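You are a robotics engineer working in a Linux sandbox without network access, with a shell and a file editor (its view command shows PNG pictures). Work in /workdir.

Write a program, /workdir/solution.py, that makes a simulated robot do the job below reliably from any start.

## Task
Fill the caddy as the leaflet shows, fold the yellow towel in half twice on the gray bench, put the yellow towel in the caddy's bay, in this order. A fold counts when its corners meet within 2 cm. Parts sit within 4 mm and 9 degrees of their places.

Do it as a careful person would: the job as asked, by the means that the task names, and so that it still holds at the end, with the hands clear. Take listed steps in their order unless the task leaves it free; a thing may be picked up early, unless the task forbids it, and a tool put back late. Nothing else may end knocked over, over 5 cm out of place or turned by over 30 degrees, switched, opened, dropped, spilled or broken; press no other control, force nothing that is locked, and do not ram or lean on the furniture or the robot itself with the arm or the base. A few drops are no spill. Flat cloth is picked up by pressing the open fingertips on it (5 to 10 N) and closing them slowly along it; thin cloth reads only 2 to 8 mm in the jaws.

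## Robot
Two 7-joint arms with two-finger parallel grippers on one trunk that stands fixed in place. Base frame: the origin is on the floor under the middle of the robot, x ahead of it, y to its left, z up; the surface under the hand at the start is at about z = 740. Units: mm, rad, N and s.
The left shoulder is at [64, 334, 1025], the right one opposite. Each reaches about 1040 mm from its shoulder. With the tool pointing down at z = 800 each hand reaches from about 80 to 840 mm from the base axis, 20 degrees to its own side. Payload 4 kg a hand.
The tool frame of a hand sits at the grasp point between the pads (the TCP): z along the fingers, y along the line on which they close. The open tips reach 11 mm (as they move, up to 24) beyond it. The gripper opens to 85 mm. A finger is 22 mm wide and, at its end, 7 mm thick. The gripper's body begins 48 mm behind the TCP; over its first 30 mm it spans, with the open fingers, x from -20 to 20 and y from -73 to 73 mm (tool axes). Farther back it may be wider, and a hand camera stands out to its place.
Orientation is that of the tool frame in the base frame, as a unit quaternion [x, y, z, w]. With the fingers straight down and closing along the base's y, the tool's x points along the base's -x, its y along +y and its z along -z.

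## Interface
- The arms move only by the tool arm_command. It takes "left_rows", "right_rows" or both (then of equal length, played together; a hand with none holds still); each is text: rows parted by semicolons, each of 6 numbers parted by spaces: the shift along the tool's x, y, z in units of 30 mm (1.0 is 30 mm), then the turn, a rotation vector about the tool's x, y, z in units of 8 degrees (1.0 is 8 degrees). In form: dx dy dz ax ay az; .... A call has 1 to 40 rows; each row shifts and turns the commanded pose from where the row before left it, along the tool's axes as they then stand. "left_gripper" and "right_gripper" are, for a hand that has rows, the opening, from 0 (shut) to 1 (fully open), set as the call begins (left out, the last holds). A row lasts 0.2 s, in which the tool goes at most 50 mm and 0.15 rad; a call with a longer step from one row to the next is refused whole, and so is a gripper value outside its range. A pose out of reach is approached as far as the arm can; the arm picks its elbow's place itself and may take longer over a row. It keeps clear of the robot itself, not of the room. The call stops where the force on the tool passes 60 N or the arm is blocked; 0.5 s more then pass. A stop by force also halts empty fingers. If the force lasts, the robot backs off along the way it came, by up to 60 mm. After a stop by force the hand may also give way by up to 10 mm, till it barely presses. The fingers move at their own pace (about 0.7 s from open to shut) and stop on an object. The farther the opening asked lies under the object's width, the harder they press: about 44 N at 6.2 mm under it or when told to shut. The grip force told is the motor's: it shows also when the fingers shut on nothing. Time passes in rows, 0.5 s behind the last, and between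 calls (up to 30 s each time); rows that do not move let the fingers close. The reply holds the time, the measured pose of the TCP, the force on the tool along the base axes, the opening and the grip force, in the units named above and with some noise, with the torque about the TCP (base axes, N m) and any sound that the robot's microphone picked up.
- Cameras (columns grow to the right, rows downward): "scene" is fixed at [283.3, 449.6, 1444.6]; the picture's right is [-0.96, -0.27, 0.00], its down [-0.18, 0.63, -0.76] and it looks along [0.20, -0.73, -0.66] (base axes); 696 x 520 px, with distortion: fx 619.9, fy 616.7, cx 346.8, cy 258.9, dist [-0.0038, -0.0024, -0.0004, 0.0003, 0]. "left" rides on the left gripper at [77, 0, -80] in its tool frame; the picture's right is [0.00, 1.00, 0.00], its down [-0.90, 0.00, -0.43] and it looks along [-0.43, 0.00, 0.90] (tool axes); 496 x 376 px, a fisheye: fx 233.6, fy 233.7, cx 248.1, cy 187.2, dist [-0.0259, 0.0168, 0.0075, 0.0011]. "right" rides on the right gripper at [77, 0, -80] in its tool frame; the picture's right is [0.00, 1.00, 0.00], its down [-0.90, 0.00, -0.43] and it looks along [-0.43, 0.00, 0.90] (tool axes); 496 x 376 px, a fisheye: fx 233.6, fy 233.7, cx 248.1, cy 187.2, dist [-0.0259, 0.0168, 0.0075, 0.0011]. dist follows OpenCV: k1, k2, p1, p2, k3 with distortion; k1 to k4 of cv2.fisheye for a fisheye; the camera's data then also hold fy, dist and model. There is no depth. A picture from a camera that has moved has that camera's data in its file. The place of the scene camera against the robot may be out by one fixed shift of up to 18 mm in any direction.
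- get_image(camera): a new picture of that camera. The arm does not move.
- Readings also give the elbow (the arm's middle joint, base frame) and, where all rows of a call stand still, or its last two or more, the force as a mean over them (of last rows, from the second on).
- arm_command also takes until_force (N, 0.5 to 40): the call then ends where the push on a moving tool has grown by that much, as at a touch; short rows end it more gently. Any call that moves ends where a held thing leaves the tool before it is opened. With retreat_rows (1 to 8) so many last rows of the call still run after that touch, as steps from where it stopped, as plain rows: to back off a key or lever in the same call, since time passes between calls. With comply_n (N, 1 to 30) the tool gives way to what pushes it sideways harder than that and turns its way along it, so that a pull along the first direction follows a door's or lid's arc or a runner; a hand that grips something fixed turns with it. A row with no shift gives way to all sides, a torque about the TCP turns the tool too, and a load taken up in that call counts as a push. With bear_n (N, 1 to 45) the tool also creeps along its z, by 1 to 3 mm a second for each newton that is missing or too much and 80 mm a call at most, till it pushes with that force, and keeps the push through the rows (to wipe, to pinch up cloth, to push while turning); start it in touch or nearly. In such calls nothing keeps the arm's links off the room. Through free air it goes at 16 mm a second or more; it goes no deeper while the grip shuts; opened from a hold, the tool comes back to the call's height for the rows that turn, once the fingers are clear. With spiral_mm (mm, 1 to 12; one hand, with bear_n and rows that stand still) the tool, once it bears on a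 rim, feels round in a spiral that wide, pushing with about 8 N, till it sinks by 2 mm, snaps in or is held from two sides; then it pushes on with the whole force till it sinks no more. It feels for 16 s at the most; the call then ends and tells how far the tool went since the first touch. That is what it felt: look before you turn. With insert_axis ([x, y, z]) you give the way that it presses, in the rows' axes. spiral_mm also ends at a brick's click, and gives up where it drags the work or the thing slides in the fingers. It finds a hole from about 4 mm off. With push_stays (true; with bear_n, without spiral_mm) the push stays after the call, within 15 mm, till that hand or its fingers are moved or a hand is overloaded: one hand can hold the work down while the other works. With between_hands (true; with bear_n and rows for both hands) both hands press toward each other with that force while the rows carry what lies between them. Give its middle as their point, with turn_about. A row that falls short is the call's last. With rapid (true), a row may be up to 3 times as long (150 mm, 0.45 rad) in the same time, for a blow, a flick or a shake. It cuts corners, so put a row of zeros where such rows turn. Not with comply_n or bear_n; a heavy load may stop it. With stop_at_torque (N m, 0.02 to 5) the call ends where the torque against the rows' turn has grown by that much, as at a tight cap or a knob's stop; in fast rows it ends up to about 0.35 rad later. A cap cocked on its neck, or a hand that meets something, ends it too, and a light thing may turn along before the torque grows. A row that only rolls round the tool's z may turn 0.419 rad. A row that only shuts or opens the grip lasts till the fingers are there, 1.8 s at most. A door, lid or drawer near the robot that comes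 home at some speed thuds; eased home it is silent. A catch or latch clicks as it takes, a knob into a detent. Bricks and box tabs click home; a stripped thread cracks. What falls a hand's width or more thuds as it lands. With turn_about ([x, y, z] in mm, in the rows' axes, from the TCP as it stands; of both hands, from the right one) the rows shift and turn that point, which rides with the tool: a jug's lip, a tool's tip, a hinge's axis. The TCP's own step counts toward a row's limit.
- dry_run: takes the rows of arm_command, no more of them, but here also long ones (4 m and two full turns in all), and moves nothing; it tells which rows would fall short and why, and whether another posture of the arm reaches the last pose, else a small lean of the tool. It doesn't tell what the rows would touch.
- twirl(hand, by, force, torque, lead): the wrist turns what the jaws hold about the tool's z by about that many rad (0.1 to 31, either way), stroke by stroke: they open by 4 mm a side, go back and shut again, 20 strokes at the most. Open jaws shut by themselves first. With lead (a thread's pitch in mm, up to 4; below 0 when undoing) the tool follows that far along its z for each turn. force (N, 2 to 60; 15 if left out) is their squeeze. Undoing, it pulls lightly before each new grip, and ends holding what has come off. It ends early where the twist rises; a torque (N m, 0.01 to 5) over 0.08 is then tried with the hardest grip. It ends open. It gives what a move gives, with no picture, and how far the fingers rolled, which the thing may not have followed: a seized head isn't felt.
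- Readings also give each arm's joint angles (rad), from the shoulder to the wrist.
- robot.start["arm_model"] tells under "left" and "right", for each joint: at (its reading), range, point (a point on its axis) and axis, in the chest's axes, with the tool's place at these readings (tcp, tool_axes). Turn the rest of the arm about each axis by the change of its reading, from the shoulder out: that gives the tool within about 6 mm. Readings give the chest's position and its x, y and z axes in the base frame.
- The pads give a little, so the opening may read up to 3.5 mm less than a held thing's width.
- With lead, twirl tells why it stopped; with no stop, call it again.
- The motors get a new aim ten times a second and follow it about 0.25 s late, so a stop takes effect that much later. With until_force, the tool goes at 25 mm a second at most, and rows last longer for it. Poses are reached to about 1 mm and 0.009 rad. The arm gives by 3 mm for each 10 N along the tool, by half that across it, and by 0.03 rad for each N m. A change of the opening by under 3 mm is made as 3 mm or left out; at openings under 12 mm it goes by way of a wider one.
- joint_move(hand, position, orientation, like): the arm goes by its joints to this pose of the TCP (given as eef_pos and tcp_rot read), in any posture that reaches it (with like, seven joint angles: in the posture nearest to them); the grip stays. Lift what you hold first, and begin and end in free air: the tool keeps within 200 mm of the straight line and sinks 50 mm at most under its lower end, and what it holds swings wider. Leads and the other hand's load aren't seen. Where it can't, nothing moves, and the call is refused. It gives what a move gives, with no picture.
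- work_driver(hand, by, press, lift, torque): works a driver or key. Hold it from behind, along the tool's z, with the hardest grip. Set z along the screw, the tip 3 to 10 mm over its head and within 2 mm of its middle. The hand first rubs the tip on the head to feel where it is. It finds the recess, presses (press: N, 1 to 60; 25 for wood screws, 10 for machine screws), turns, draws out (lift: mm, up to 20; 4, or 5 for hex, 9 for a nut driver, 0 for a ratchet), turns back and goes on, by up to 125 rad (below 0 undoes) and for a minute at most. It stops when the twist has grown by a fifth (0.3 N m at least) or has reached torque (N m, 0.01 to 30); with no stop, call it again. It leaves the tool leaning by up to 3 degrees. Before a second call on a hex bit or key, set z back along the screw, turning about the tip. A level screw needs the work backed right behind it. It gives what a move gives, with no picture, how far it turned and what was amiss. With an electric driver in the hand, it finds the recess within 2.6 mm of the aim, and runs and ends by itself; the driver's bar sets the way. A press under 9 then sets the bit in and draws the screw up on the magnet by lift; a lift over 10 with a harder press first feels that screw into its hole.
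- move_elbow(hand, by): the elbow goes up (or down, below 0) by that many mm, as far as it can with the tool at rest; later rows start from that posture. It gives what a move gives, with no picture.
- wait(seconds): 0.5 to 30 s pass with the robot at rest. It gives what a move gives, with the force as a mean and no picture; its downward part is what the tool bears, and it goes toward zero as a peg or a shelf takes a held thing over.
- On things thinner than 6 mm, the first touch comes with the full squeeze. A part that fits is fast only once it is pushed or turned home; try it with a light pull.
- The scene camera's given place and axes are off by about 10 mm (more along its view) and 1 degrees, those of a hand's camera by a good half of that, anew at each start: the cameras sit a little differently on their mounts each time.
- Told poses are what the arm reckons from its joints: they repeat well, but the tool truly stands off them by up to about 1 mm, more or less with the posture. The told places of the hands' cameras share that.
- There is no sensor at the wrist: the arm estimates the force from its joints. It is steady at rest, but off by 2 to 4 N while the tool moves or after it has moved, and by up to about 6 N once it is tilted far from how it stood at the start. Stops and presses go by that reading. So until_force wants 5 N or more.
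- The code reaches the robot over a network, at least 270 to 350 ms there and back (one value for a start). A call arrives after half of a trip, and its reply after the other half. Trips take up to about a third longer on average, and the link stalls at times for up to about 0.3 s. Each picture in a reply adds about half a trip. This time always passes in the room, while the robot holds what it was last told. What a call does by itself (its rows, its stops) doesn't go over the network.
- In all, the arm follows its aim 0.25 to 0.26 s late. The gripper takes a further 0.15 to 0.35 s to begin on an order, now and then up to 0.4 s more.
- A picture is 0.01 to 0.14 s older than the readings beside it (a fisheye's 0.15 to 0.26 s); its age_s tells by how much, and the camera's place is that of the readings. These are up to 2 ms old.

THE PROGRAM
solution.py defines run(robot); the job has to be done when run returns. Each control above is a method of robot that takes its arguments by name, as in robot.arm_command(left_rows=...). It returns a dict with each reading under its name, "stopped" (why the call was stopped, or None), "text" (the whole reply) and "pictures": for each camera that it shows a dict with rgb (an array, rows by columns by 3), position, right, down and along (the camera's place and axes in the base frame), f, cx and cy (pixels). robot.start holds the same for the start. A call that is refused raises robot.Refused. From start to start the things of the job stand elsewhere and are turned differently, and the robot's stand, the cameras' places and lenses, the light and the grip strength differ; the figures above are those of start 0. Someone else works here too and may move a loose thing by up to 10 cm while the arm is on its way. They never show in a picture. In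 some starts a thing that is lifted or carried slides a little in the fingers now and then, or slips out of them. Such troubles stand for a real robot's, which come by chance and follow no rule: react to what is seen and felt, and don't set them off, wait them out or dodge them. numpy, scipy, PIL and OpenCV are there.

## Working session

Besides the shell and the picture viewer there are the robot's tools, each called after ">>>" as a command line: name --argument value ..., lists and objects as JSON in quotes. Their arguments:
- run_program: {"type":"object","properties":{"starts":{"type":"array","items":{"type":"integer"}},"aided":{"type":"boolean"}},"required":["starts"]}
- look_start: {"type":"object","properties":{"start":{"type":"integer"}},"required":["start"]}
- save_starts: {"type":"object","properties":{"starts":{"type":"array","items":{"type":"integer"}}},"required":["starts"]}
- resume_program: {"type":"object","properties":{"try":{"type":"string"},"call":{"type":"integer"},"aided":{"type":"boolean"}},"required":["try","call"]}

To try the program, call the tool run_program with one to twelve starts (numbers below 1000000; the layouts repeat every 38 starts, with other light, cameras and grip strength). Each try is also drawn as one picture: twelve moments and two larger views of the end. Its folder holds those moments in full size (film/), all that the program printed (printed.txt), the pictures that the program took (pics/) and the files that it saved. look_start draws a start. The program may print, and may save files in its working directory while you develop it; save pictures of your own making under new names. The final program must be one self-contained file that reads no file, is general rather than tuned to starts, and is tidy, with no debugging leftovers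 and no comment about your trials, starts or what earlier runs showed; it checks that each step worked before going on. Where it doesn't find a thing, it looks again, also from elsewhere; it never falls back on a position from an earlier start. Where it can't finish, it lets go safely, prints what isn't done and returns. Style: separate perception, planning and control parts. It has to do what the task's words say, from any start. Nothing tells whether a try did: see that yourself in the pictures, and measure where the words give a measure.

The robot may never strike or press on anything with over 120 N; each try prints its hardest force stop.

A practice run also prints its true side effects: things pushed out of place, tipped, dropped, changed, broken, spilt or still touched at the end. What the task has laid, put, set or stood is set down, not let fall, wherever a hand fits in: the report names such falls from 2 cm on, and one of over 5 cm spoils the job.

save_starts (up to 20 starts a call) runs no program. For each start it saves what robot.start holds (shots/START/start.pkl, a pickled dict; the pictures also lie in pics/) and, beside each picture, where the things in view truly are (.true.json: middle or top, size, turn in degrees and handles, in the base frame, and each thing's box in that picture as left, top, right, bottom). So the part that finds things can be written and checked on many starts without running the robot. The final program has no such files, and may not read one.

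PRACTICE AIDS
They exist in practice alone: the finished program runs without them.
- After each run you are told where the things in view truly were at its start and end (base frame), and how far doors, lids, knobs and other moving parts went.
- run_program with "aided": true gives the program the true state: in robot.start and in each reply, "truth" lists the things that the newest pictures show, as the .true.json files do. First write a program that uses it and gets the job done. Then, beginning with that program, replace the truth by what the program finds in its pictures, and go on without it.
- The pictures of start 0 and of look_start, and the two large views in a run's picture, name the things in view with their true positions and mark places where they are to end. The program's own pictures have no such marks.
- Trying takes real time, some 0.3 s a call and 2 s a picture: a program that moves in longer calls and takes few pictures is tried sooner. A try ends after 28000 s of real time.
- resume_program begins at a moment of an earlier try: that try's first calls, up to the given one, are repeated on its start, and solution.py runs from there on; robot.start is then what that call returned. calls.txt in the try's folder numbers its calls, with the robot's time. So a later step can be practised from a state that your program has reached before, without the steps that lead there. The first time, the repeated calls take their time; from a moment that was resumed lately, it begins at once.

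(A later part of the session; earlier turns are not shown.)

```bash
cd /workdir && cat src/36_cloth.py; cat tmp/r1001.py
```

```text
# ============================================================================
# Planning: handling the towel
# ============================================================================

FINGERTIPS = vec(0, 0, fingertip_reach(0))
# After no, one and two folds: by how much a side may be too long, too short or bent, and a corner blunt.
TOLERANCES = ((8, 10, 9, 10), (6.5, 10, 9, 12), (7.5, 15, 9, 11.8))
RUN_UP = 125.0  # hanging cloth first grazes the bench this far, so that its hem trails and does not tuck under
HEM_INSET = 36.0  # a pleat this far from a hem flattens again by the hem's weight
FOLD_PINCH, WIDE_PINCH = 42.0, 80.0
EIGHT_LAYERS = 3.8  # the least that they read in the jaws


class Site:
    """The free part of the bench left of the caddy; places on it count from its near right corner."""

    def __init__(self, scene):
        front, _, _, left = scene.bench
        x, y = CADDY_HALF
        caddy = scene.caddy.apply(box_corners(-x, x, -y, y, 0, 0))[:, 1].max()
        self.corner = vec(max(front, 280), max(caddy + 45, min(-60, left - 490)), BENCH_Z)

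    def at(self, ahead, aside, height=0.0):
        return self.corner + (ahead, aside, height)

    @property
    def overhead(self):
        """Where a hand holds the towel up so that it hangs clear of everything."""
        return vec(520, self.corner[1] + 120, 1395)


@dataclass(frozen=True)
class Station:
    """A point on the way of held cloth, and the way it faces there."""
    point: np.ndarray
    direction: float = 0.0
    lean: float = 0.0  # how far the fingers lean that way
    bank: float = 0.0  # how steeply the line from the right hand to the left one rises

    def moved(self, ahead=0.0, up=0.0, lean=None):
        point = self.point + ahead * heading(self.direction) + up * UP
        return Station(point, self.direction, self.lean if lean is None else lean)


@dataclass(frozen=True)
class Hold:
    """How a hand stands to a station: how far to its left, with its camera on which side, and leaning toward that."""
    aside: float = 0.0
    facing: float = 0.0
    splay: float = 0.0

    def pose(self, reach, station, opening=0.0, slack=0.14, evenness=0.7):
        R = rot_z(station.direction) @ rot_y(-station.lean) @ hand_down(self.facing, self.splay)
        point = station.point + rot_z(station.direction) @ rot_x(station.bank) @ vec(0, self.aside, 0)
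        return leaned(reach, point, R, fingertip_reach(opening) * UP, slack, evenness)

    def pressing(self, reach, station, opening):
        """The pose in which both open fingertips are about to bear on the cloth."""
        return self.pose(reach, station.moved(up=8), opening, 0.05, 5)


def leaned(reach, point, R, offset, slack=0.14, evenness=0.7):
    """A tool pose that has its point `offset` at a point, with axes R or tilted as little as the arm needs.

    A tilt that lifts one finger above the other counts `evenness` times as much as one that does not.
    """
    angles = np.radians(np.arange(-60, 61, 3))
    tilts = np.array(list(itertools.product(angles, angles)))
    closing = unit(at_height(R[:, 1], 0))
    axes = Rotation.from_rotvec(tilts @ [np.cross(closing, UP), closing]).as_matrix() @ R
    places = point - axes @ offset
    lack = np.maximum(slack - reach.slack(*reach.joints(places, axes)), 0)
    best = (np.hypot(evenness * tilts[:, 0], tilts[:, 1]) + 14 * lack).argmin()
    return Pose(places[best], axes[best])


def overlook(reach, camera):
    """A pose of the right hand from which its camera looks down from a place."""
    return leaned(reach, camera, hand_down(80, 10), CAMERA_AT, 0.2)


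def rest_pose(reach, site, side):
    """Where a hand waits while the other works on the site."""
    station = Station(site.at(120, 500, 250), 60) if side == "left" else Station(site.at(100, -230, 300), -20)
    return Hold().pose(reach, station)


def level_hold(side, half=0.0):
    """The hold of a hand that reaches in from its own side with level fingers, its camera underneath."""
    return Hold(SIDES[side] * half, 105 * SIDES[side], -85)


def tip_pinch(outline, tip, inset, facing):
    """The station and hold that pinch a tip of the cloth, with the camera about on the side `facing`."""
    inward = outline.inward(tip)
    return Station(tip + inset * heading(inward), inward), Hold(facing=90 if wrap(facing - inward) > 0 else -90)


def pair_pinch(left, right):
    """The station between two points, facing across the line through them, and half their distance."""
    return Station((left + right) / 2, wrap(bearing(left - right) - 90)), distance(left, right) / 2


def middle_pinch(panel):
    """The station in the middle of a panel, facing along it, and half its width there."""
    return Station(panel.middle, panel.direction), panel.widths.mean() / 2


@dataclass
class Hem:
    """A side of a spread towel: how little it looks like a true edge, and how to take it."""
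    flaw: float
    station: Station
    holds: dict


def hems(outline):
    """Its near and its right side, each between the tips that stick out farthest toward its ends."""
    for ends, facing, doubt in (((135, -140), 90, 0), ((-140, -45), -90, 8)):
        tips = [outline.farthest_along(direction) for direction in ends]
        edge, half = pair_pinch(*tips)
        bend = np.abs((outline.stretch(*tips) - edge.point) @ heading(edge.direction)).max()
        flaw = np.abs(np.subtract(TOWEL, 2 * half + 3)).min() + bend + doubt
        holds = {side: Hold(sign * (half - 12), facing) for side, sign in SIDES.items()}
        yield Hem(flaw, edge.moved(HEM_INSET), holds)


def best_hem(outline, reaches):
    """The soundest side that both hands can take with their fingers well upright."""
    def cost(hem):
        poses = [hem.holds[side].pose(reach, hem.station) for side, reach in reaches.items()]
        return hem.flaw + 1.5 * max(180 - tilt_of(pose) for pose in poses)

    return min(hems(outline), key=cost)


def caddy_gaps(points, caddy):
    """How far points lie outside the caddy; below 0 inside it."""
    local = np.abs(caddy.local(points)[:, :2]) - CADDY_HALF
    return np.where(local.max(axis=1) > 0, np.linalg.norm(np.maximum(local, 0), axis=1), local.max(axis=1))


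def lies_in_bay(outline, caddy):
    x, y, _ = caddy.local(outline.border).T
    inside = x.min() > INSERT_END - 8 and x.max() < CADDY_HALF[0] + 2 and np.abs(y).max() < CADDY_HALF[1] + 2
    return inside and 0.19 < outline.area / np.prod(TOWEL) < 0.3


def heap_tip(outline, scene):
    """A point that sticks out of a heap, away from the caddy's walls and the bench's edge, and toward the right arm."""
    room = np.minimum(np.abs(caddy_gaps(outline.border, scene.caddy)), outline.border[:, 0] - scene.bench[0] + 35)
    out = outline.border - outline.middle
    score = np.linalg.norm(out, axis=1) + 0.3 * out @ heading(200) + 4 * np.minimum(room, 50)
    return outline.border[score.argmax()]


def trailing(start, end):
    """Stations that hang cloth from one hand over a point, then draw it out along the bench toward another."""
    direction = bearing(end - start)
    last = Station(end, direction).moved(up=15)
    return [Station(start, direction).moved(up=450), last.moved(-25, 10), last]


def wheeling(start, end, banks):
    """Stations that wheel two hands round each other, while their middle goes from one point to another."""
    count = int(abs(banks[1] - banks[0]) / 20) + 2
    points, banks = np.linspace(start, end, count), np.linspace(*banks, count)
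    return [Station(point, bank=bank) for point, bank in zip(points[1:], banks[1:])]


def laying(last, length, spare=0.0, trail=0.0):
    """Stations that lay hanging cloth of a length, or up to `spare` more, flat on the bench up to the last one.

    It first hangs still for a moment, from fingers that lean back by `trail`.
    """
    first = last.moved(-length - spare - RUN_UP, length + spare + 18, -trail)
    return [*[first.moved(up=15)] * 6, first, last.moved(-length, length - 38, -trail),
            last.moved(-length / 2, length / 2 - 25, (last.lean - trail) / 2), last.moved(-25, 3), last]


def turning(start, end, early):
    """Stations that lift cloth at one station and turn it on its way to another; the share `early` while it rises."""
    turn = wrap(end.direction - start.direction)
    shares = np.linspace(early, 1, int(abs(turn) / 30) + 2)[:-1]
    first = at_height(start.point, end.point[2])
    return [start.moved(up=40, lean=0),
            *(Station(first + (end.point - first) * s, start.direction + turn * s) for s in shares), end]


def stowing(start, caddy, lead):
    """Stations that turn the folded towel on the bench and draw it over the caddy's left wall into the bay.

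    The fingers hold it `lead` ahead of its middle.
    """
    def in_caddy(x, y, z, direction, lean=0.0):
        return Station(caddy.apply(vec(x, y, z)), caddy.yaw + direction, lean)

    entry = in_caddy(25, 225, 22, -72)
    turn = wrap(entry.direction - start.direction)
    first, last = (station.moved(-lead - 30).point for station in (start, entry))
    swing = [Station(at_height(first + (last - first) * s, entry.point[2]), start.direction + turn * s ** 1.5)
             .moved(lead + 30) for s in np.linspace(0, 1, 6)]
    x = BAY_MIDDLE[0]
    return swing + [in_caddy(x - 20, 195, 55, -76), in_caddy(x, 125, 60, -86), in_caddy(x, 70, 55, -90),
                    in_caddy(x, -11 - lead, 34, -90, 15), in_caddy(x, -16 - lead, 16, -90, 15)]


def sheet_size(panel):
    """The towel's length and width, the way round that it lies."""
    return TOWEL if panel.widths.mean() < np.mean(TOWEL) else TOWEL[::-1]


def misfit(panel, sheet, folds, flap):
    """How far a panel is from a sheet folded so many times, turned a quarter each time; up to 1 it is neat.

    A side that is too long shows layers that do not meet; one that is a little short may only be puffed up.
    An unfolded sheet may have a flap turned back, which falls open when it is lifted.
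    """
    longer, shorter, stray, blunt = TOLERANCES[folds]
    length, width = (sheet_size(panel), (sheet[1], sheet[0] / 2), (sheet[1] / 2, sheet[0] / 2))[folds]
    if folds == 0:
        length = np.clip(panel.lengths, length - 1.4 * flap, length - flap)
    excess = np.r_[panel.lengths - length, panel.widths - width]
    return max(excess.max() / longer, -excess.min() / shorter, panel.strays.max() / stray, panel.blunts.max() / blunt)


exec(open('dev.py').read())
def uview(f,mount=np.zeros(6),w=85):
    d=loadpic(f); Rc=np.array([d['right'],d['down'],d['along']]).T
    Rt=Rc@np.array([[0,1,0],[-0.9026,0,-0.4305],[-0.4305,0,0.9026]])
    Rt=Rotation.from_matrix(Rt).as_matrix()
    return View(d,mount,Pose(np.array(d['position'])-Rt@CAMERA_AT,Rt),w)
if __name__=='__main__':
    fs=pics('064_start1001','right'); print([f.split('/')[-1][:3] for f in fs])
    far=[uview(f) for f in fs[:4]]; C=find_caddy(far); near=[uview(f) for f in fs[6:10]]
    m,C=calibrate(near,far,C,KIT,np.zeros(6)); far=[uview(f,m) for f in fs[:4]]
    sc=Scene(find_bench(far),C,find_board(far,C),find_leaflet(far,C)); sc.check_stands(far)
    for p in KIT:
        if p not in sc.parts: sc.seek(p,far)
    sc.parts[KIT[0]]=Finding(sc.hole(KIT[0]),0,False)
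    part=KIT[1]; vs=[uview(f,m,22) for f in fs[-3:]]
    print(sc.seek(part,vs,vec(490,-330,760),170)); f=sc.parts[part]; print(f.pose.apply(part.middle),f.pose.R.round(2).tolist(),f.likeness,f.level,f.floor)
    pickle.dump((sc.bench,[(P.p,P.R) for P in (sc.caddy,sc.board,sc.leaflet)],{p.name:(f.pose.p,f.pose.R) for p,f in sc.parts.items()},m),open('tmp/s1001.pkl','wb'))
    st=pickle.load(open('shots/13/start.pkl','rb')); reach=Reach(st['arm_model']['right'],np.array(st['chest position'],float))
    rel=Relief(sc,without=part),Relief(sc); print(len(feasible_grips(reach,rel,part,f.pose)), list(rel[0].free_spots(sc)))
    show([crop(v,part,f.pose,70,3) for v in vs],3)
```

```bash
cd /workdir && cat src/44_pack.py; sed -n 1,140p src/15_models.py
```

```text
# ============================================================================
# Control: filling the caddy
# ============================================================================

HOLE_DEPTH = INSERT_Z - FLOOR_Z
# Where a part is tried if it lands on its hole's rim: along the pads, and across them.
PROBES = ((0, 0), (1.6, 0), (-1.6, 0), (0, 1.3), (0, -1.3), (3.2, 0), (-3.2, 0), (4.8, 0), (-4.8, 0), (0, 0))
BLADE_PROBES = ((0, 0), (0, 1.3), (0, -1.3), (1.8, 0), (-1.8, 0), (0, 0))
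HOVER = HOLE_DEPTH + LONGEST_SLIDE + 6  # how far over its place a part is looked at before it is lowered


class Packer:
    """Takes the parts to their holes, one by one."""

    def __init__(self, arm, scene):
        self.arm, self.scene = arm, scene
        self.misses = []  # the grasps that have led to trouble

    def fill(self):
        for _ in range(3):
            for part in KIT:
                self.seat(part)
            if self.check():
                return
        raise Trouble("the parts do not stay in their holes")

    def seat(self, part):
        for sway in (5, 5, 5, 5, 12, 12, 12, 12, 12):
            if self.scene.is_seated(part, sway):
                return
            self.advance(part)
        raise Trouble(f"the {part.name} could not be set in its hole")

    def check(self):
        """Look the filled caddy over; a part that it does not show is sought."""
        arm, scene = self.arm, self.scene
        watch_caddy(arm, scene)
        views = [view_caddy(arm, scene, aside, 260) for aside in (-110, 110)]
        for part in KIT:
            if scene.finding_in_hole(part, views).likeness < 0.2:
                self.find_again(part, scene.hole(part).p, 170)
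        return all(map(scene.is_seated, KIT))

    def advance(self, part):
        """Move a part once, and find out where that has left it."""
        arm, scene = self.arm, self.scene
        found = scene.parts[part]
        if tilt_of(found.pose) > 3 and not found.inspected:
            self.find_again(part, found.pose.apply(part.middle), 60)
        plan = plan_step(arm.reach, scene, part, self.misses)
        if plan is None:
            raise Trouble(f"there is no way to take hold of the {part.name}")
        try:
            held = self.pick(part, plan)
            if distance(plan.target.p, scene.hole(part).p) < 1:
                self.insert(part, plan, held)
            else:
                self.set_down(part, plan.grip, plan.target, held)
        except Trouble as trouble:
            print(f"{part.name}: {trouble}")
            self.misses.append(plan.start @ plan.grip.tool)
            last = arm.pose.p if part not in scene.parts else scene.parts[part].pose.p
            self.let_go(part)
            self.find_again(part, last, 170)

    def find_again(self, part, near, radius):
        if not inspect(self.arm, self.scene, part, near, radius):
            comb_bench(self.arm, self.scene, part)

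    def let_go(self, part):
        """Open the jaws, after lowering whatever is still in them till it rests, and rise."""
        arm = self.arm
        if part not in self.scene.parts and arm.holds():
            arm.move(arm.pose.at_height(BENCH_Z), until_force=8)
        arm.set_opening(min(arm.width + 16, FULL_OPENING))
        arm.shift(max(880 - arm.pose.p[2], 20) * UP, step=25)

    def sighted(self, part, plan, views, allowance=0.0):
        """Keep a plan on its part, which the last of the views must still show; tells the pose of the grasp."""
        before = self.scene.parts[part]
        if not self.scene.confirm(part, views[-1:], allowance):
            raise Trouble("it is not where it was")
        if len(views) > 1:
            self.scene.parts[part] = before
            self.scene.confirm(part, views, allowance)
        plan.start = self.scene.parts[part].pose @ before.pose.inverse() @ plan.start
        return plan.start @ plan.grip.tool

    def pick(self, part, plan):
        """Grip a part and lift it off; tells its pose in the tool frame."""
        arm, grip, relief = self.arm, plan.grip, Relief(self.scene)
        above = (plan.start @ grip.tool).shifted(70 * UP)
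        arm.go(beside(arm.reach, above, 70) if part.is_slim else above, relief, grip.opening)
        views = [arm.look()]
        found_there_again = any(distance(miss.p, (plan.start @ grip.tool).p) < 30 for miss in self.misses)
        grasp = self.sighted(part, plan, views, 0.12 * found_there_again)
        arm.move(grasp.shifted(70 * UP), grasp.shifted(55 * UP), settle=0)
        if arm.move(grasp, until_force=12):
            raise Trouble("the fingers met something")
        grasp = self.sighted(part, plan, views + [arm.look()], 0.17)
        if not arm.is_at(grasp, 1.5):
            arm.move(grasp, step=4)
        held = centred(part, arm.pose.inverse() @ plan.start, grip)
        arm.set_opening(0)
        if abs(arm.width - grip.width) > 3.5:
            raise Trouble("the jaws did not close on it")
        del self.scene.parts[part]
        arm.shift(25 * UP, step=12, settle=0)
        return held

    def carry(self, part, target, held):
        """Bring a held part over a target pose; tells a view from there and how it now sits in the fingers."""
        arm, above = self.arm, (target @ held.inverse()).shifted(HOVER * UP)
        arm.go(above, Relief(self.scene), load=load_points(part, held, above))
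        view = arm.look()
        if not arm.holds():
            raise Trouble("it slipped from the fingers")
        return view, self.scene.held_pose(part, view, held)

    def insert(self, part, plan, held):
        arm, scene = self.arm, self.scene
        target = scene.caddy.inverse() @ plan.target
        for _ in range(3):
            view, held = self.carry(part, scene.caddy @ target, held)
            if not scene.confirm_caddy(view, part.shapes(arm.pose @ held)):
                find_caddy_again(arm, scene, load_points(part, held, arm.pose))
            place = scene.caddy @ target @ held.inverse()
            if distance(arm.pose.p[:2], place.p[:2]) < 8 and arm.is_at(place.shifted(HOVER * UP), LONGEST_SLIDE + 5):
                break
        # A slim part that was taken square stops short only if it has slid down in the fingers, which is not seen.
        if not (self.feel_into_hole(part, place) or part.is_slim and tilt_of(plan.start) < 3):
            return self.set_aside(part, replace(plan.grip, tool=held.inverse()), held)
        scene.parts[part] = Finding(scene.hole(part), 0.0, False)
        if not scene.confirm_in_hole(part, self.release(plan.grip)):
            scene.parts[part].pose = scene.hole(part).shifted(10 * UP)
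            raise Trouble("it does not stand in its hole")

    def feel_into_hole(self, part, place):
        """Lower a held part into its hole, trying round about if it lands on the rim; tells whether it went in.

        A blade that stops part way down may have turned in the fingers on an end of its slot.
        """
        arm, first = self.arm, None
        across = unit(at_height(place.R[:, 1], 0))
        for along, sideways in BLADE_PROBES if part.is_blade else PROBES:
            bottom = place.shifted(along * np.cross(across, UP) + sideways * across)
            if first is not None:
                arm.shift(5 * UP, settle=0)
            arm.move(bottom.at_height(arm.aim.p[2]), step=8)
            for force in (8, 14):
                arm.move(bottom.shifted(-3 * UP), until_force=force)
                short = arm.pose.p[2] - bottom.p[2]
                if short < 2.5 or abs(short - HOLE_DEPTH) < 3:
                    break
            if not arm.holds():
                raise Trouble("it slipped from the fingers")
            first = short if first is None else first
            if short < max(first, HOLE_DEPTH) - 4:
                return short < 2.5 or not part.is_blade
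        return False

    def set_aside(self, part, grip, held):
        """Stand a part that does not go in on a free spot, from where it can be taken square."""
        arm, scene = self.arm, self.scene
        arm.shift(25 * UP, step=12)
        spot, _ = best_target(arm.reach, Relief(scene), grip, aside_targets(arm.reach, scene, part, 0), arm.joints)
        if spot is None:
            raise Trouble("it did not go into its hole")
        self.set_down(part, grip, spot, held)

    def set_down(self, part, grip, target, held):
        arm = self.arm
        _, held = self.carry(part, target, held)
        place = target @ held.inverse()
        arm.move(place.at_height(arm.aim.p[2]), step=10)
        for force in (7, 14):
            arm.move(place.shifted(-8 * UP), until_force=force)
            if arm.pose.p[2] < place.p[2] + 3 and not part.is_blade:
                break
        self.scene.parts[part] = Finding(target, 0.0, True, inspected=True)
        if not self.scene.confirm(part, self.release(grip)):
            raise Trouble("it is not as it was set down")

    def release(self, grip):
        """Ease off, open the jaws and rise; tells two views of what they held."""
        arm = self.arm
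        arm.move(arm.pose, settle=0)
        arm.set_opening(grip.release)
        arm.shift(85 * UP, step=20)
        views = [arm.look()]
        arm.go(beside(arm.reach, arm.aim, 90), Relief(self.scene))
        return views + [arm.look()]


# ============================================================================
# Models: the shapes of the things and of the hand
# ============================================================================

BENCH_Z = 740.0
BENCH_SIZE = (780.0, 1380.0)
WALL_TOP = 1500.0
SAFE_Z = 1040.0                # at this height a hand may swing freely
HANDY_PLACE = vec(520, -500)   # where the right hand works most freely

# The caddy's frame stands on the bench in its middle; x points from the insert to the bay.
CADDY_HALF = (156.0, 106.0)
WALL = 6.0
RIM_Z, INSERT_Z, FLOOR_Z = BENCH_Z + 30, BENCH_Z + 20.5, BENCH_Z + 6
INSERT_END = -40.0
BAY_MIDDLE = vec(55, 0, 0)

# The drying board's frame stands on the bench in its middle; x points to the rack of ribs.
BOARD_HALF = (165.0, 80.0)
BOARD_Z, RACK_Z = BENCH_Z + 9, BENCH_Z + 29
RACK = (38.0, 158.0, -50.0, 50.0)
BRUSH_BLOCK = (-150.0, -120.0, 25.0, 55.0)

# The leaflet's frame stands on the bench under its middle; x points away from the reader.
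LEAFLET_HALF = (97.0, 210.0)
LEAFLET_HEIGHT = 265.0

TOWEL = (317.0, 294.0)

SIDES = {"left": 1, "right": -1}
BLADE_LENGTH = 80.0
FULL_OPENING = 85.0
LONGEST_SLIDE = 25.0  # how far a part may slide down in the fingers and still be held
CAMERA_AT = vec(77, 0, -80)
CAMERA_AIM = unit(vec(-0.3, 0, 0.95))  # a line of sight well clear of the fingers


def turned(*profile):
    """Vertices of a round convex piece from (radius, height) pairs."""
    angles = np.linspace(0, 2 * np.pi, 24, endpoint=False)
    return np.vstack([np.c_[r * np.cos(angles), r * np.sin(angles), np.full(24, z)] for r, z in profile])


def box_corners(x0, x1, y0, y1, z0, z1):
    return np.array(list(itertools.product((x0, x1), (y0, y1), (z0, z1))), float)


def rib_blade():
    outline = ((-40, 0), (-40, 21), (-28, 39), (-19, 48.5), (-11, 50.5), (28, 54.5), (34, 53.7),
               (38, 51), (40, 46), (40, 21), (40, 0))
    return np.array([(x, y, z) for y, z in outline for x in (-3, 3)], float)


@dataclass(frozen=True, eq=False)
class Part:
    """A part of the kit. Its frame stands in the middle of its foot, turned like the caddy's."""
    name: str
    pieces: tuple      # convex pieces as (vertices, colour)
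    hole: tuple        # x, y and the half sizes of its hole in the caddy's frame
    turns: int         # how many ways round it fits its hole; 0 if it is round
    holds: tuple       # heights at which the pads may hold it, and its width there; the best first
    lying: float       # tilt of its axis when it lies on its side
    stand: tuple = ()  # x, y of its stand on the drying board

    @property
    def vertices(self):
        return np.vstack([vertices for vertices, _ in self.pieces])

    @property
    def height(self):
        return float(self.vertices[:, 2].max())

    @property
    def bounds(self):
        return np.c_[self.vertices.min(axis=0), self.vertices.max(axis=0)].ravel()

    @property
    def middle(self):
        return vec(0, 0, self.height / 2)

    @property
    def mark(self):
        """The colour by which it is best found."""
        return next(colour for _, colour in self.pieces if colour != "white")

    @property
    def is_blade(self):
        return self.turns == 1

    @property
    def is_slim(self):
        return self.holds[0][1] < 15

    @property
    def is_reversible(self):
        return len(self.pieces) == 1 and not self.turns

    def has_flats(self, height):
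        return self.turns == 4 and height < self.pieces[0][0][:, 2].max()

    def shapes(self, pose):
        return [pose.apply(vertices) for vertices, _ in self.pieces]

    def askew(self):
        """Its other poses in its hole: a blade may ride on an end of its slot, a stick lean on the rim."""
        if self.is_blade:
            return [Pose([0, -7 * side, 7.5], rot_x(-11 * side)) for side in (1, -1)]
        return [Pose(rot_z(turn) @ vec(-1, 0, 0.5), rot_z(turn) @ rot_y(7.8) @ rot_z(-turn))
                for turn in range(0, 360, 10) if self.is_slim]


def rib(colour, slot, stand):
    return Part(f"{colour} rib", ((rib_blade(), colour),), (slot, 50.2, 4, 41), 1, ((37, 6),), 90, (stand, 0))


def knob(colour):
    return (turned((7.5, 20), (7, 33)), colour), (turned((7, 33), (9.6, 41), (9.6, 48), (8, 52)), colour)


# The leaflet's steps, in its order.
KIT = (
    rib("red", -54.5, 55), rib("blue", -94.3, 141), rib("bamboo", -134.2, 98),
    Part("slip jar", ((turned((18, 0), (18, 40)), "white"), (turned((18.5, 40), (18.5, 50)), "blue")),
         (-64.6, -20.8, 19, 19), 0, ((34, 37), (41, 37), (15, 36)), 89.3),
    Part("texture roller", ((turned((9.8, 0), (9.8, 66)), "orange"),),
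         (-59.7, -82.6, 11, 11), 0, ((44, 20), (54, 20), (33, 20)), 90),
    Part("round stamp", ((turned((13, 0), (13, 20)), "brown"), *knob("brown")),
         (-128.5, -16.7, 14, 14), 0, ((39, 20), (44, 20), (10, 26)), 96.9),
    Part("square stamp", ((box_corners(-11, 11, -11, 11, 0, 20), "black"), *knob("black")),
         (-128.4, -79.6, 12, 12), 4, ((39, 20), (44, 20), (10, 22)), 92.9),
    Part("slip brush", ((turned((5, 0), (5, 103)), "bamboo"), (turned((5.4, 103), (5.4, 112)), "black"),
                        (turned((5, 112), (6, 120), (4, 131), (0.5, 140)), "white")),
         (-95.6, -52.7, 6, 6), 0, ((88, 11), (96, 11), (60, 11), (25, 11)), 89.5, (-135, 40)),
)


def fingertip_reach(opening):
    """How far the fingertips stand beyond the TCP."""
    return float(np.sqrt(57.15 ** 2 - (opening / 2 - 5.5) ** 2) - 32.8)
```

```bash
cd /workdir && cat src/40_arm.py src/50_job.py src/90_dev.py; cat build.sh; ls exp; cat exp/_th.py; cat exp/lab6.py
```

```text
# ============================================================================
# Control: the arms
# ============================================================================

class Trouble(Exception):
    """A step did not work out; the text says which and how."""


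class Arm:
    """One arm, its gripper and its camera."""

    def __init__(self, rig, side):
        self.rig, self.side = rig, side
        start = rig.robot.start
        self.reach = Reach(start["arm_model"][side], np.array(start["chest position"], float))
        self.mount = np.zeros(6)
        self.aim = self.pose  # the pose that the motors were last sent to

    def _read(self, name):
        return self.rig.reading[f"{self.side}_{name}"]

    @property
    def pose(self):
        return Pose(self._read("eef_pos"), Rotation.from_quat(self._read("tcp_rot")).as_matrix())

    @property
    def joints(self):
        return np.array(self._read("joint angles"), float)

    @property
    def force(self):
        return np.array(self._read("wrist_force"), float)

    @property
    def width(self):
        return float(self._read("width"))

    @property
    def grip_force(self):
        return float(self._read("finger_force"))

    def holds(self):
        return self.width > 1 and self.grip_force > 5

    def look(self):
        picture = self.rig.robot.get_image(camera=self.side)["pictures"][self.side]
        return View(picture, self.mount, self.pose, self.width)

    def move(self, *goals, **options):
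        """Go through the poses in straight lines; tells why the motion stopped, or None."""
        return self.rig.move({self: goals}, **options)

    def shift(self, shift, **options):
        return self.move(self.aim.shifted(shift), **options)

    def hold_still(self, rows=1, opening=None, **options):
        return self.rig.play({self: [self.aim] * rows}, opening, 0, **options)

    def set_opening(self, opening):
        self.hold_still(1, opening)

    def go(self, goal, relief, opening=None, load=None):
        """Go to a pose over everything in the relief, with the points of a load in the tool frame."""
        self.raise_elbow()
        for by_joints in (False, True):
            if by_joints:
                self.move(next(overhead_poses(self.reach, self.pose), self.pose), opening=opening)
                self.regroup(next(overhead_poses(self.reach, goal), goal), goal)
            path = route(self.reach, relief, self.aim, goal, self.joints, max(self.width, opening or 0), load,
                         -1.0 if by_joints else -0.03)
            if path:
                self.run(path, opening)
            if self.is_at(goal):
                return
        raise Trouble(f"the {self.side} arm cannot get to a pose")

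    def raise_elbow(self):
        shoulder_angle = self.reach.posture([self.pose])[0][0, 1]
        sag = self.reach.shoulder[2] + self.reach.upper * np.cos(shoulder_angle) - self._read("elbow")[2]
        if sag > 30:
            self.rig.note(self.rig.robot.move_elbow(hand=self.side, by=float(min(sag, 400))))

    def run(self, path, opening=None):
        stopped = self.rig.play({self: path}, opening)
        if stopped:
            raise Trouble(f"the {self.side} arm was stopped on its way: {stopped}")

    def look_at(self, point, camera, relief, facing=None):
        """A view of a point from about a place, or None if the arm can't get one."""
        pose = vantage(self.reach, relief, point, camera, self.joints, facing)
        if pose is None:
            return None
        self.go(pose, relief)
        return self.look()

    def is_at(self, goal, slack=9.0):
        return self.pose.is_near(goal, slack, 0.06)

    def regroup(self, goal, onward=None):
        """Go to a pose by the joints, ending in a posture that is untwisted there or at an onward pose."""
        onward = onward or goal
        like = self.reach.follow(between(onward, goal, 12), self.reach.posture([onward])[0][0])[1]
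        try:
            self.rig.note(self.rig.robot.joint_move(
                hand=self.side, position=goal.p.tolist(), like=like.tolist(),
                orientation=Rotation.from_matrix(goal.R).as_quat().tolist()))
        except self.rig.robot.Refused as refusal:
            raise Trouble(f"the {self.side} arm cannot reach a pose: {refusal}")


def row_text(start, end):
    step = start.inverse() @ end
    return " ".join(f"{x:.5f}" for x in (*step.p / 30, *Rotation.from_matrix(step.R).as_rotvec(degrees=True) / 8))


class Rig:
    """The link to the robot: turns paths into rows and keeps the newest reading."""

    def __init__(self, robot):
        self.robot, self.reading = robot, robot.start
        self.left, self.right = Arm(self, "left"), Arm(self, "right")

    def other(self, arm):
        return self.left if arm is self.right else self.right

    def note(self, reading):
        """Take in a reading. An aim that its arm has not reached is given up; a near one is nudged toward it."""
        self.reading = reading
        for arm in (self.left, self.right):
            near = arm.is_at(arm.aim, 3.0)
            arm.aim = between(arm.aim, arm.pose, 4)[0] if near else arm.pose

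    def play(self, paths, opening=None, settle=1, **options):
        """Run dense paths of equal length, one pose a row; tells why the motion stopped, or None."""
        paths = {arm: path + path[-1:] * settle for arm, path in paths.items()}
        for first in range(0, len(next(iter(paths.values()))), 40):
            for arm, path in paths.items():
                poses = [path[first - 1] if first else arm.aim] + path[first:first + 40]
                options[f"{arm.side}_rows"] = ";".join(row_text(a, b) for a, b in zip(poses, poses[1:]))
                arm.aim = poses[-1]
                if opening is not None:
                    options[f"{arm.side}_gripper"] = float(np.clip(opening / FULL_OPENING, 0, 1))
            self.note(self.robot.arm_command(**options))
            if self.reading["stopped"]:
                return self.reading["stopped"]
        return None

    def move(self, goals, step=45.0, opening=None, settle=1, **options):
        """Take one or both hands through their poses, in step with each other."""
        paths, poses = {arm: [] for arm in goals}, {arm: arm.aim for arm in goals}
        for stage in zip(*goals.values()):
            count = max(rows_needed(poses[arm], goal, step) for arm, goal in zip(goals, stage))
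            for arm, goal in zip(goals, stage):
                paths[arm] += between(poses[arm], goal, count)
                poses[arm] = goal
        return self.play(paths, opening, settle, **options)


# ============================================================================
# The job
# ============================================================================

def run(robot):
    rig = Rig(robot)
    undone = ["filling the caddy", "folding the towel and laying it in the bay"]
    try:
        scene, views = survey(rig)
        folder = Folder(rig, scene)
        folder.clear_caddy()
        find_parts(rig.right, scene, views)
        Packer(rig.right, scene).fill()
        undone.pop(0)
        folder.fold_and_stow()
        undone.pop(0)
    except (Trouble, robot.Refused) as trouble:
        print(f"Not done: {' and '.join(undone)} ({trouble}).")
    withdraw(rig)
    if not undone:
        print("Done: the caddy is filled and the folded towel lies in its bay.")


def withdraw(rig):
    """Leave both hands empty and clear of everything."""
    for arm in (rig.left, rig.right):
        try:
            if arm.holds():
                arm.move(arm.pose.at_height(BENCH_Z), until_force=8)
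                arm.set_opening(min(arm.width + 16, FULL_OPENING))
            rise_and_park(arm)
        except (Trouble, rig.robot.Refused) as trouble:
            print(f"The {arm.side} arm is not parked: {trouble}.")
import builtins, os, time, pickle, json
np.set_printoptions(precision=1, suppress=True, linewidth=170)
_log = open('log.txt', 'w')
def log(*a): builtins.print(*a, file=_log, flush=True)
try: START = int(os.getcwd().split('start')[-1])
except ValueError: START = -1
class Spy:
    """wraps the robot: logs calls, keeps truth"""
    def __init__(s, robot):
        s.r = robot; s.start = robot.start; s.Refused = robot.Refused; s.t0 = time.time(); s.n = 0
        s.truth = {}; s.rec = []; s.trace = []; s.last = robot.start; s.note(robot.start)
    def note(s, r):
        for t in r.get('truth') or []: s.truth[t['name']] = t
    def __getattr__(s, name):
        f = getattr(s.r, name)
        def g(**kw):
            r = f(**kw); s.n += 1; s.note(r)
            if name == 'get_image':
                log(f"#{s.n} img {kw['camera']}")
                s.rec.append(dict(n=s.n, camera=kw['camera'], truth=r.get('truth'), reading={k: v for k, v in s.last.items() if k not in ('pictures', 'text', 'truth', 'arm_model')}))
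                pickle.dump(s.rec, open('rec.pkl', 'wb'))
            elif name != 'dry_run':
                s.last = r
                if 'yellow towel' in s.truth: s.trace.append(dict(n=s.n, t=r['time'], C=np.array(s.truth['yellow towel']['own_corners'], float), **{h: (np.array(r[h + '_eef_pos']), np.array(r[h + '_tcp_rot']), r[h + '_width']) for h in ('left', 'right')})); pickle.dump(s.trace, open('trace.pkl', 'wb'))
                hs = [h for h in ('left', 'right') if h + '_rows' in kw or kw.get('hand') == h]
                opts = {k: (round(v, 2) if isinstance(v, float) else v) for k, v in kw.items() if 'rows' not in k and k not in ('position', 'orientation', 'like', 'hand')}
                if 'out of reach' in r['text'] or 'fell short' in r['text']: log('!! SHORT', [l[:160] for l in r['text'].split('\n') if 'reach' in l or 'short' in l][:1])
                extra = [l for l in r['text'].split('\n') if l and l.split(':')[0] not in r and not l.startswith('truth')]
                log(f"  #{s.n} {name[:5]} t{r['time']} r{time.time()-s.t0:.0f}", *[f"{h[0]}{np.array(r[h+'_eef_pos'])} F{np.array(r[h+'_wrist_force'])} w{r[h+'_width']}/{r[h+'_finger_force']:.0f} q{np.array(r[h+'_joint angles'])[2:]}" for h in hs], opts or '', (r['stopped'] or '')[:75], *extra)
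            return r
        return g
    def at(s, name):
        t = s.truth[name]; return np.array(t.get('centre', t.get('top')), float)
def for_cam(c, R): return Pose(np.array(c, float) - R @ CAMERA_AT, R)
def wrapm(cls, name, after):
    f = getattr(cls, name)
    def g(self, *a, **k):
        r = f(self, *a, **k); after(self, r, *a, **k); return r
    setattr(cls, name, g)
#!/bin/bash
# build.sh [experiment...]: concatenate the sources into solution.py
cd /workdir
if [ -n "$1" ]; then cat $(ls src/[0-8]*.py) src/90_dev.py $(for e in "$@"; do echo exp/$e.py; done) > solution.py; else cat $(ls src/[0-8]*.py) > solution.py; fi
python3 -m py_compile solution.py && wc -l solution.py
python3 tmp/names.py
_fh.py
_par.py
_th.py
_tw.py
data1.py
fill.py
full.py
lab1.py
lab2.py
lab3.py
lab4.py
lab5.py
lab6.py
lab7.py
par2.py
prof.py
q.py
q_trials.py
steps.py
t1.py
t10.py
t11.py
t2.py
t3.py
t4.py
t5.py
t6.py
t7.py
t8.py
t9.py
tr.py
tw.py
def print(*a): log('!!', *a); builtins.print(*a)
def corners(spy): return np.array(spy.truth['yellow towel']['own_corners'], float)
def spread(spy):
    C = corners(spy); return round(max(distance(a, b) for a in C for b in C))
def I(a): return str(np.round(a).astype(int).tolist()).replace(', ', ',')
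class Enough(Exception): pass
def towel_hook(spy, limit=99, until=9999):
    count = [0]
    def before(name):
        f = getattr(Folder, name)
        def g(self, *a, **k):
            count[0] += 1
            if count[0] > limit or spy.last['time'] > until: raise Enough()
            log('!! STEP', name, f'#{spy.n} t{spy.last["time"]}'); return f(self, *a, **k)
        setattr(Folder, name, g)
    for n in ('fetch', 'open_out', 'lay_anew', 'fold_sheet', 'fold_strip', 'stow'): before(n)
    def looked(self, o, *a, **k):
        sc = self.scene
        pickle.dump(dict(bench=sc.bench, frames=[(f.p, f.R) for f in (sc.caddy, sc.board, sc.leaflet)], mount=self.right.mount), open('scene.pkl', 'wb'))
        if 'yellow towel' not in spy.truth: return
        C = corners(spy); p = o.panel(10)
        m = misfit(p, self.sheet, self.folds, self.flap)
        if m < 5:
            F = Pose(p.middle, rot_z(p.direction)); L = F.local(C)
            pairs = sorted(distance(a, b) for a, b in itertools.combinations(C, 2))
            log(f'!!   panel#{spy.n} f{self.folds} m{m:.2f}', I(p.middle[:2]), round(p.direction), 'L', p.lengths, 'W', p.widths, 'stray', I(p.strays), 'blunt', I(p.blunts), 'C', I(L), I([pairs[:4], pairs[:2], pairs[-1:]][self.folds]))
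        else: log(f'!!   look#{spy.n}', f'area {o.area / np.prod(TOWEL):.2f}', 'cut', len(o.cut), 'flaws', I([h.flaw for h in hems(o)]), 'C', I(C - self.site.corner))
    wrapm(Folder, 'look', looked)
    def pinched(self, r, holds, station, *a, **k):
        if 'yellow towel' not in spy.truth: return
        C = corners(spy)
        log('!!   pinch', *[f"{arm.side[0]} w{arm.width} at{I(self.fingertips(arm)[:2] - self.site.corner[:2])} corner {min(distance(c, arm.pose.apply(FINGERTIPS)) for c in C):.0f}" for arm in holds])
    wrapm(Folder, 'pinch', pinched)
    wrapm(Folder, 'gather', lambda self, r, poses, op, *a: all(self.has_cloth(arm) for arm in poses) or log(f'!!   MISS#{spy.n} op{op}', *[f'{arm.side[0]} w{arm.width} lean{180 - tilt_of(arm.pose):.0f}' for arm in poses]))
    def caught(self, r, arm):
        C = corners(spy); k = np.argmin([distance(c, arm.pose.p) for c in C])
        log(f'!!   caught {arm.side[0]} w{arm.width} L{r:.0f} corner{k}', I(arm.pose.local(C[k])), 'z', I(C[:, 2]))
    wrapm(Folder, 'catch_lowest', caught)
    f = hanging_tip
    def tip(views, top, bite):
        t = f(views, top, bite); C = corners(spy); log('!!   tip', None if t is None else I(t - top), 'true', I(C[C[:, 2].argmin()] - top)); return t
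    globals()['hanging_tip'] = tip
def load_scene(rig, run):
    d = pickle.load(open(f'/workdir/runs/{run}/scene.pkl', 'rb')); rig.right.mount = d['mount']
    return Scene(d['bench'], *[Pose(*f) for f in d['frames']])
def trace_hook(spy):
    def show(tag, self):
        if 'yellow towel' in spy.truth and self.folds: log(f'!!     {tag}#{spy.n}', f'w{self.left.width}/{self.right.width}', spread(spy), I(corners(spy) - self.site.corner))
    wrapm(Folder, 'pinch', lambda self, *a, **k: show('pinched', self))
    wrapm(Folder, 'flatten_corners', lambda self, *a, **k: show('patted', self))
    wrapm(Folder, 'unpleat', lambda self, *a, **k: show('unpleated', self))
LIMIT = 540
def run(robot):
    spy = Spy(robot); rig = Rig(spy)
    def rel(self, tag, direction, pic=False):
        mid = (self.left.pose.apply(FINGERTIPS) + self.right.pose.apply(FINGERTIPS)) / 2
        log(f'!!     {tag}#{spy.n} w{self.left.width}/{self.right.width}', I(Pose(at_height(mid, BENCH_Z), rot_z(direction)).local(corners(spy))))
        if pic: self.left.look()
    def hang(self, tag):
        l, r = self.left.pose.apply(FINGERTIPS), self.right.pose.apply(FINGERTIPS); C = corners(spy) - (l + r) / 2
        o = np.argsort(C[:, 2]); lo = o[:2][np.argsort(-C[o[:2], 1])]; hi = o[2:][np.argsort(-C[o[2:], 1])]
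        log(f'!!     {tag}#{spy.n} d{distance(l, r):.0f} w{self.left.width}/{self.right.width} top', I(C[hi]), 'low', I(C[lo]))
    wrapm(Folder, 'tauten', lambda self, r: hang(self, 'taut'))
    def lay_doubled(self, holds, start, last, length):
        stations = laying(last, length, trail=25)
        self.folds, self.layings = self.folds + 1, 0
        rel(self, 'pinched', start.direction)
        self.convey(holds, turning(start, stations[0], 0) + stations[:5]); rel(self, 'hang', last.direction)
        self.place = at_height(last.moved(-length / 2).point, BENCH_Z)
        self.lay(holds, stations[6:], 16)
    Folder.lay_doubled = lay_doubled
    neat = Folder.is_neat
    Folder.is_neat = lambda self, panel, folds, limit=1.0: neat(self, panel, folds, 1.8 if folds else 1.0)
    gat = Folder.gather
    def gather(self, poses, opening, *a):
        if opening == RIDGE_PINCH: rel(self, 'ridge', 28, True)
        gat(self, poses, opening, *a)
    Folder.gather = gather
    own = lambda self: I(Pose(self.right.pose.apply(FINGERTIPS), rot_z(self.right.pose.yaw - 90)).local(corners(spy)))
    unp = Folder.unpleat
    def unpleat(self, holds, stations):
        log(f'!!     held#{spy.n} w{self.right.width}/{self.right.grip_force:.0f}', spread(spy), own(self))
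        unp(self, holds, stations); log(f'!!     unpleated#{spy.n}', spread(spy), own(self))
    Folder.unpleat = unpleat
    sto = Folder.stow
    def stow(self, panel):
        C = corners(spy); top = C[C[:, 2].argmax()]; arm = self.right
        if top[2] > BENCH_Z + 11:
            st = Station(at_height(top + 8 * unit(panel.middle - top), BENCH_Z), panel.direction); h = Hold(0, 90)
            arm.go(h.pose(arm.reach, st.moved(up=60)), Relief(self.scene), 0)
            self.press({arm: h.pressing(arm.reach, st, 0)}, 12); arm.hold_still(8, bear_n=12); z = corners(spy)[:, 2] - BENCH_Z
            arm.shift(60 * UP, settle=3); log('!!     patted', I(C[:, 2] - BENCH_Z), I(z), I(corners(spy)[:, 2] - BENCH_Z), spread(spy))
        sto(self, panel)
    Folder.stow = stow
    wrapm(Folder, 'smooth', lambda self, r, arm, op: rel(self, 'smoothed', 28))
    towel_hook(spy, 30, LIMIT)
    try:
        scene, views = survey(rig); folder = Folder(rig, scene)
        calibrate_camera(rig.right, scene, views); scene.bench = find_bench(views); log('> mount', rig.right.mount.round(2).tolist())
        while True:
            folder.fold_and_stow(); print('DONE', spread(spy), I(scene.caddy.local(corners(spy))))
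            panel = folder.look(folder.place, 270, 11).panel(scene.caddy.yaw - 90); log('!!   bay L', panel.lengths, 'W', panel.widths, I(panel.strays), I(panel.blunts))
            if spy.last['time'] > LIMIT - 190: break
            folder.fetch()
    except (Trouble, Enough) as t: print('FAILED', t)
```

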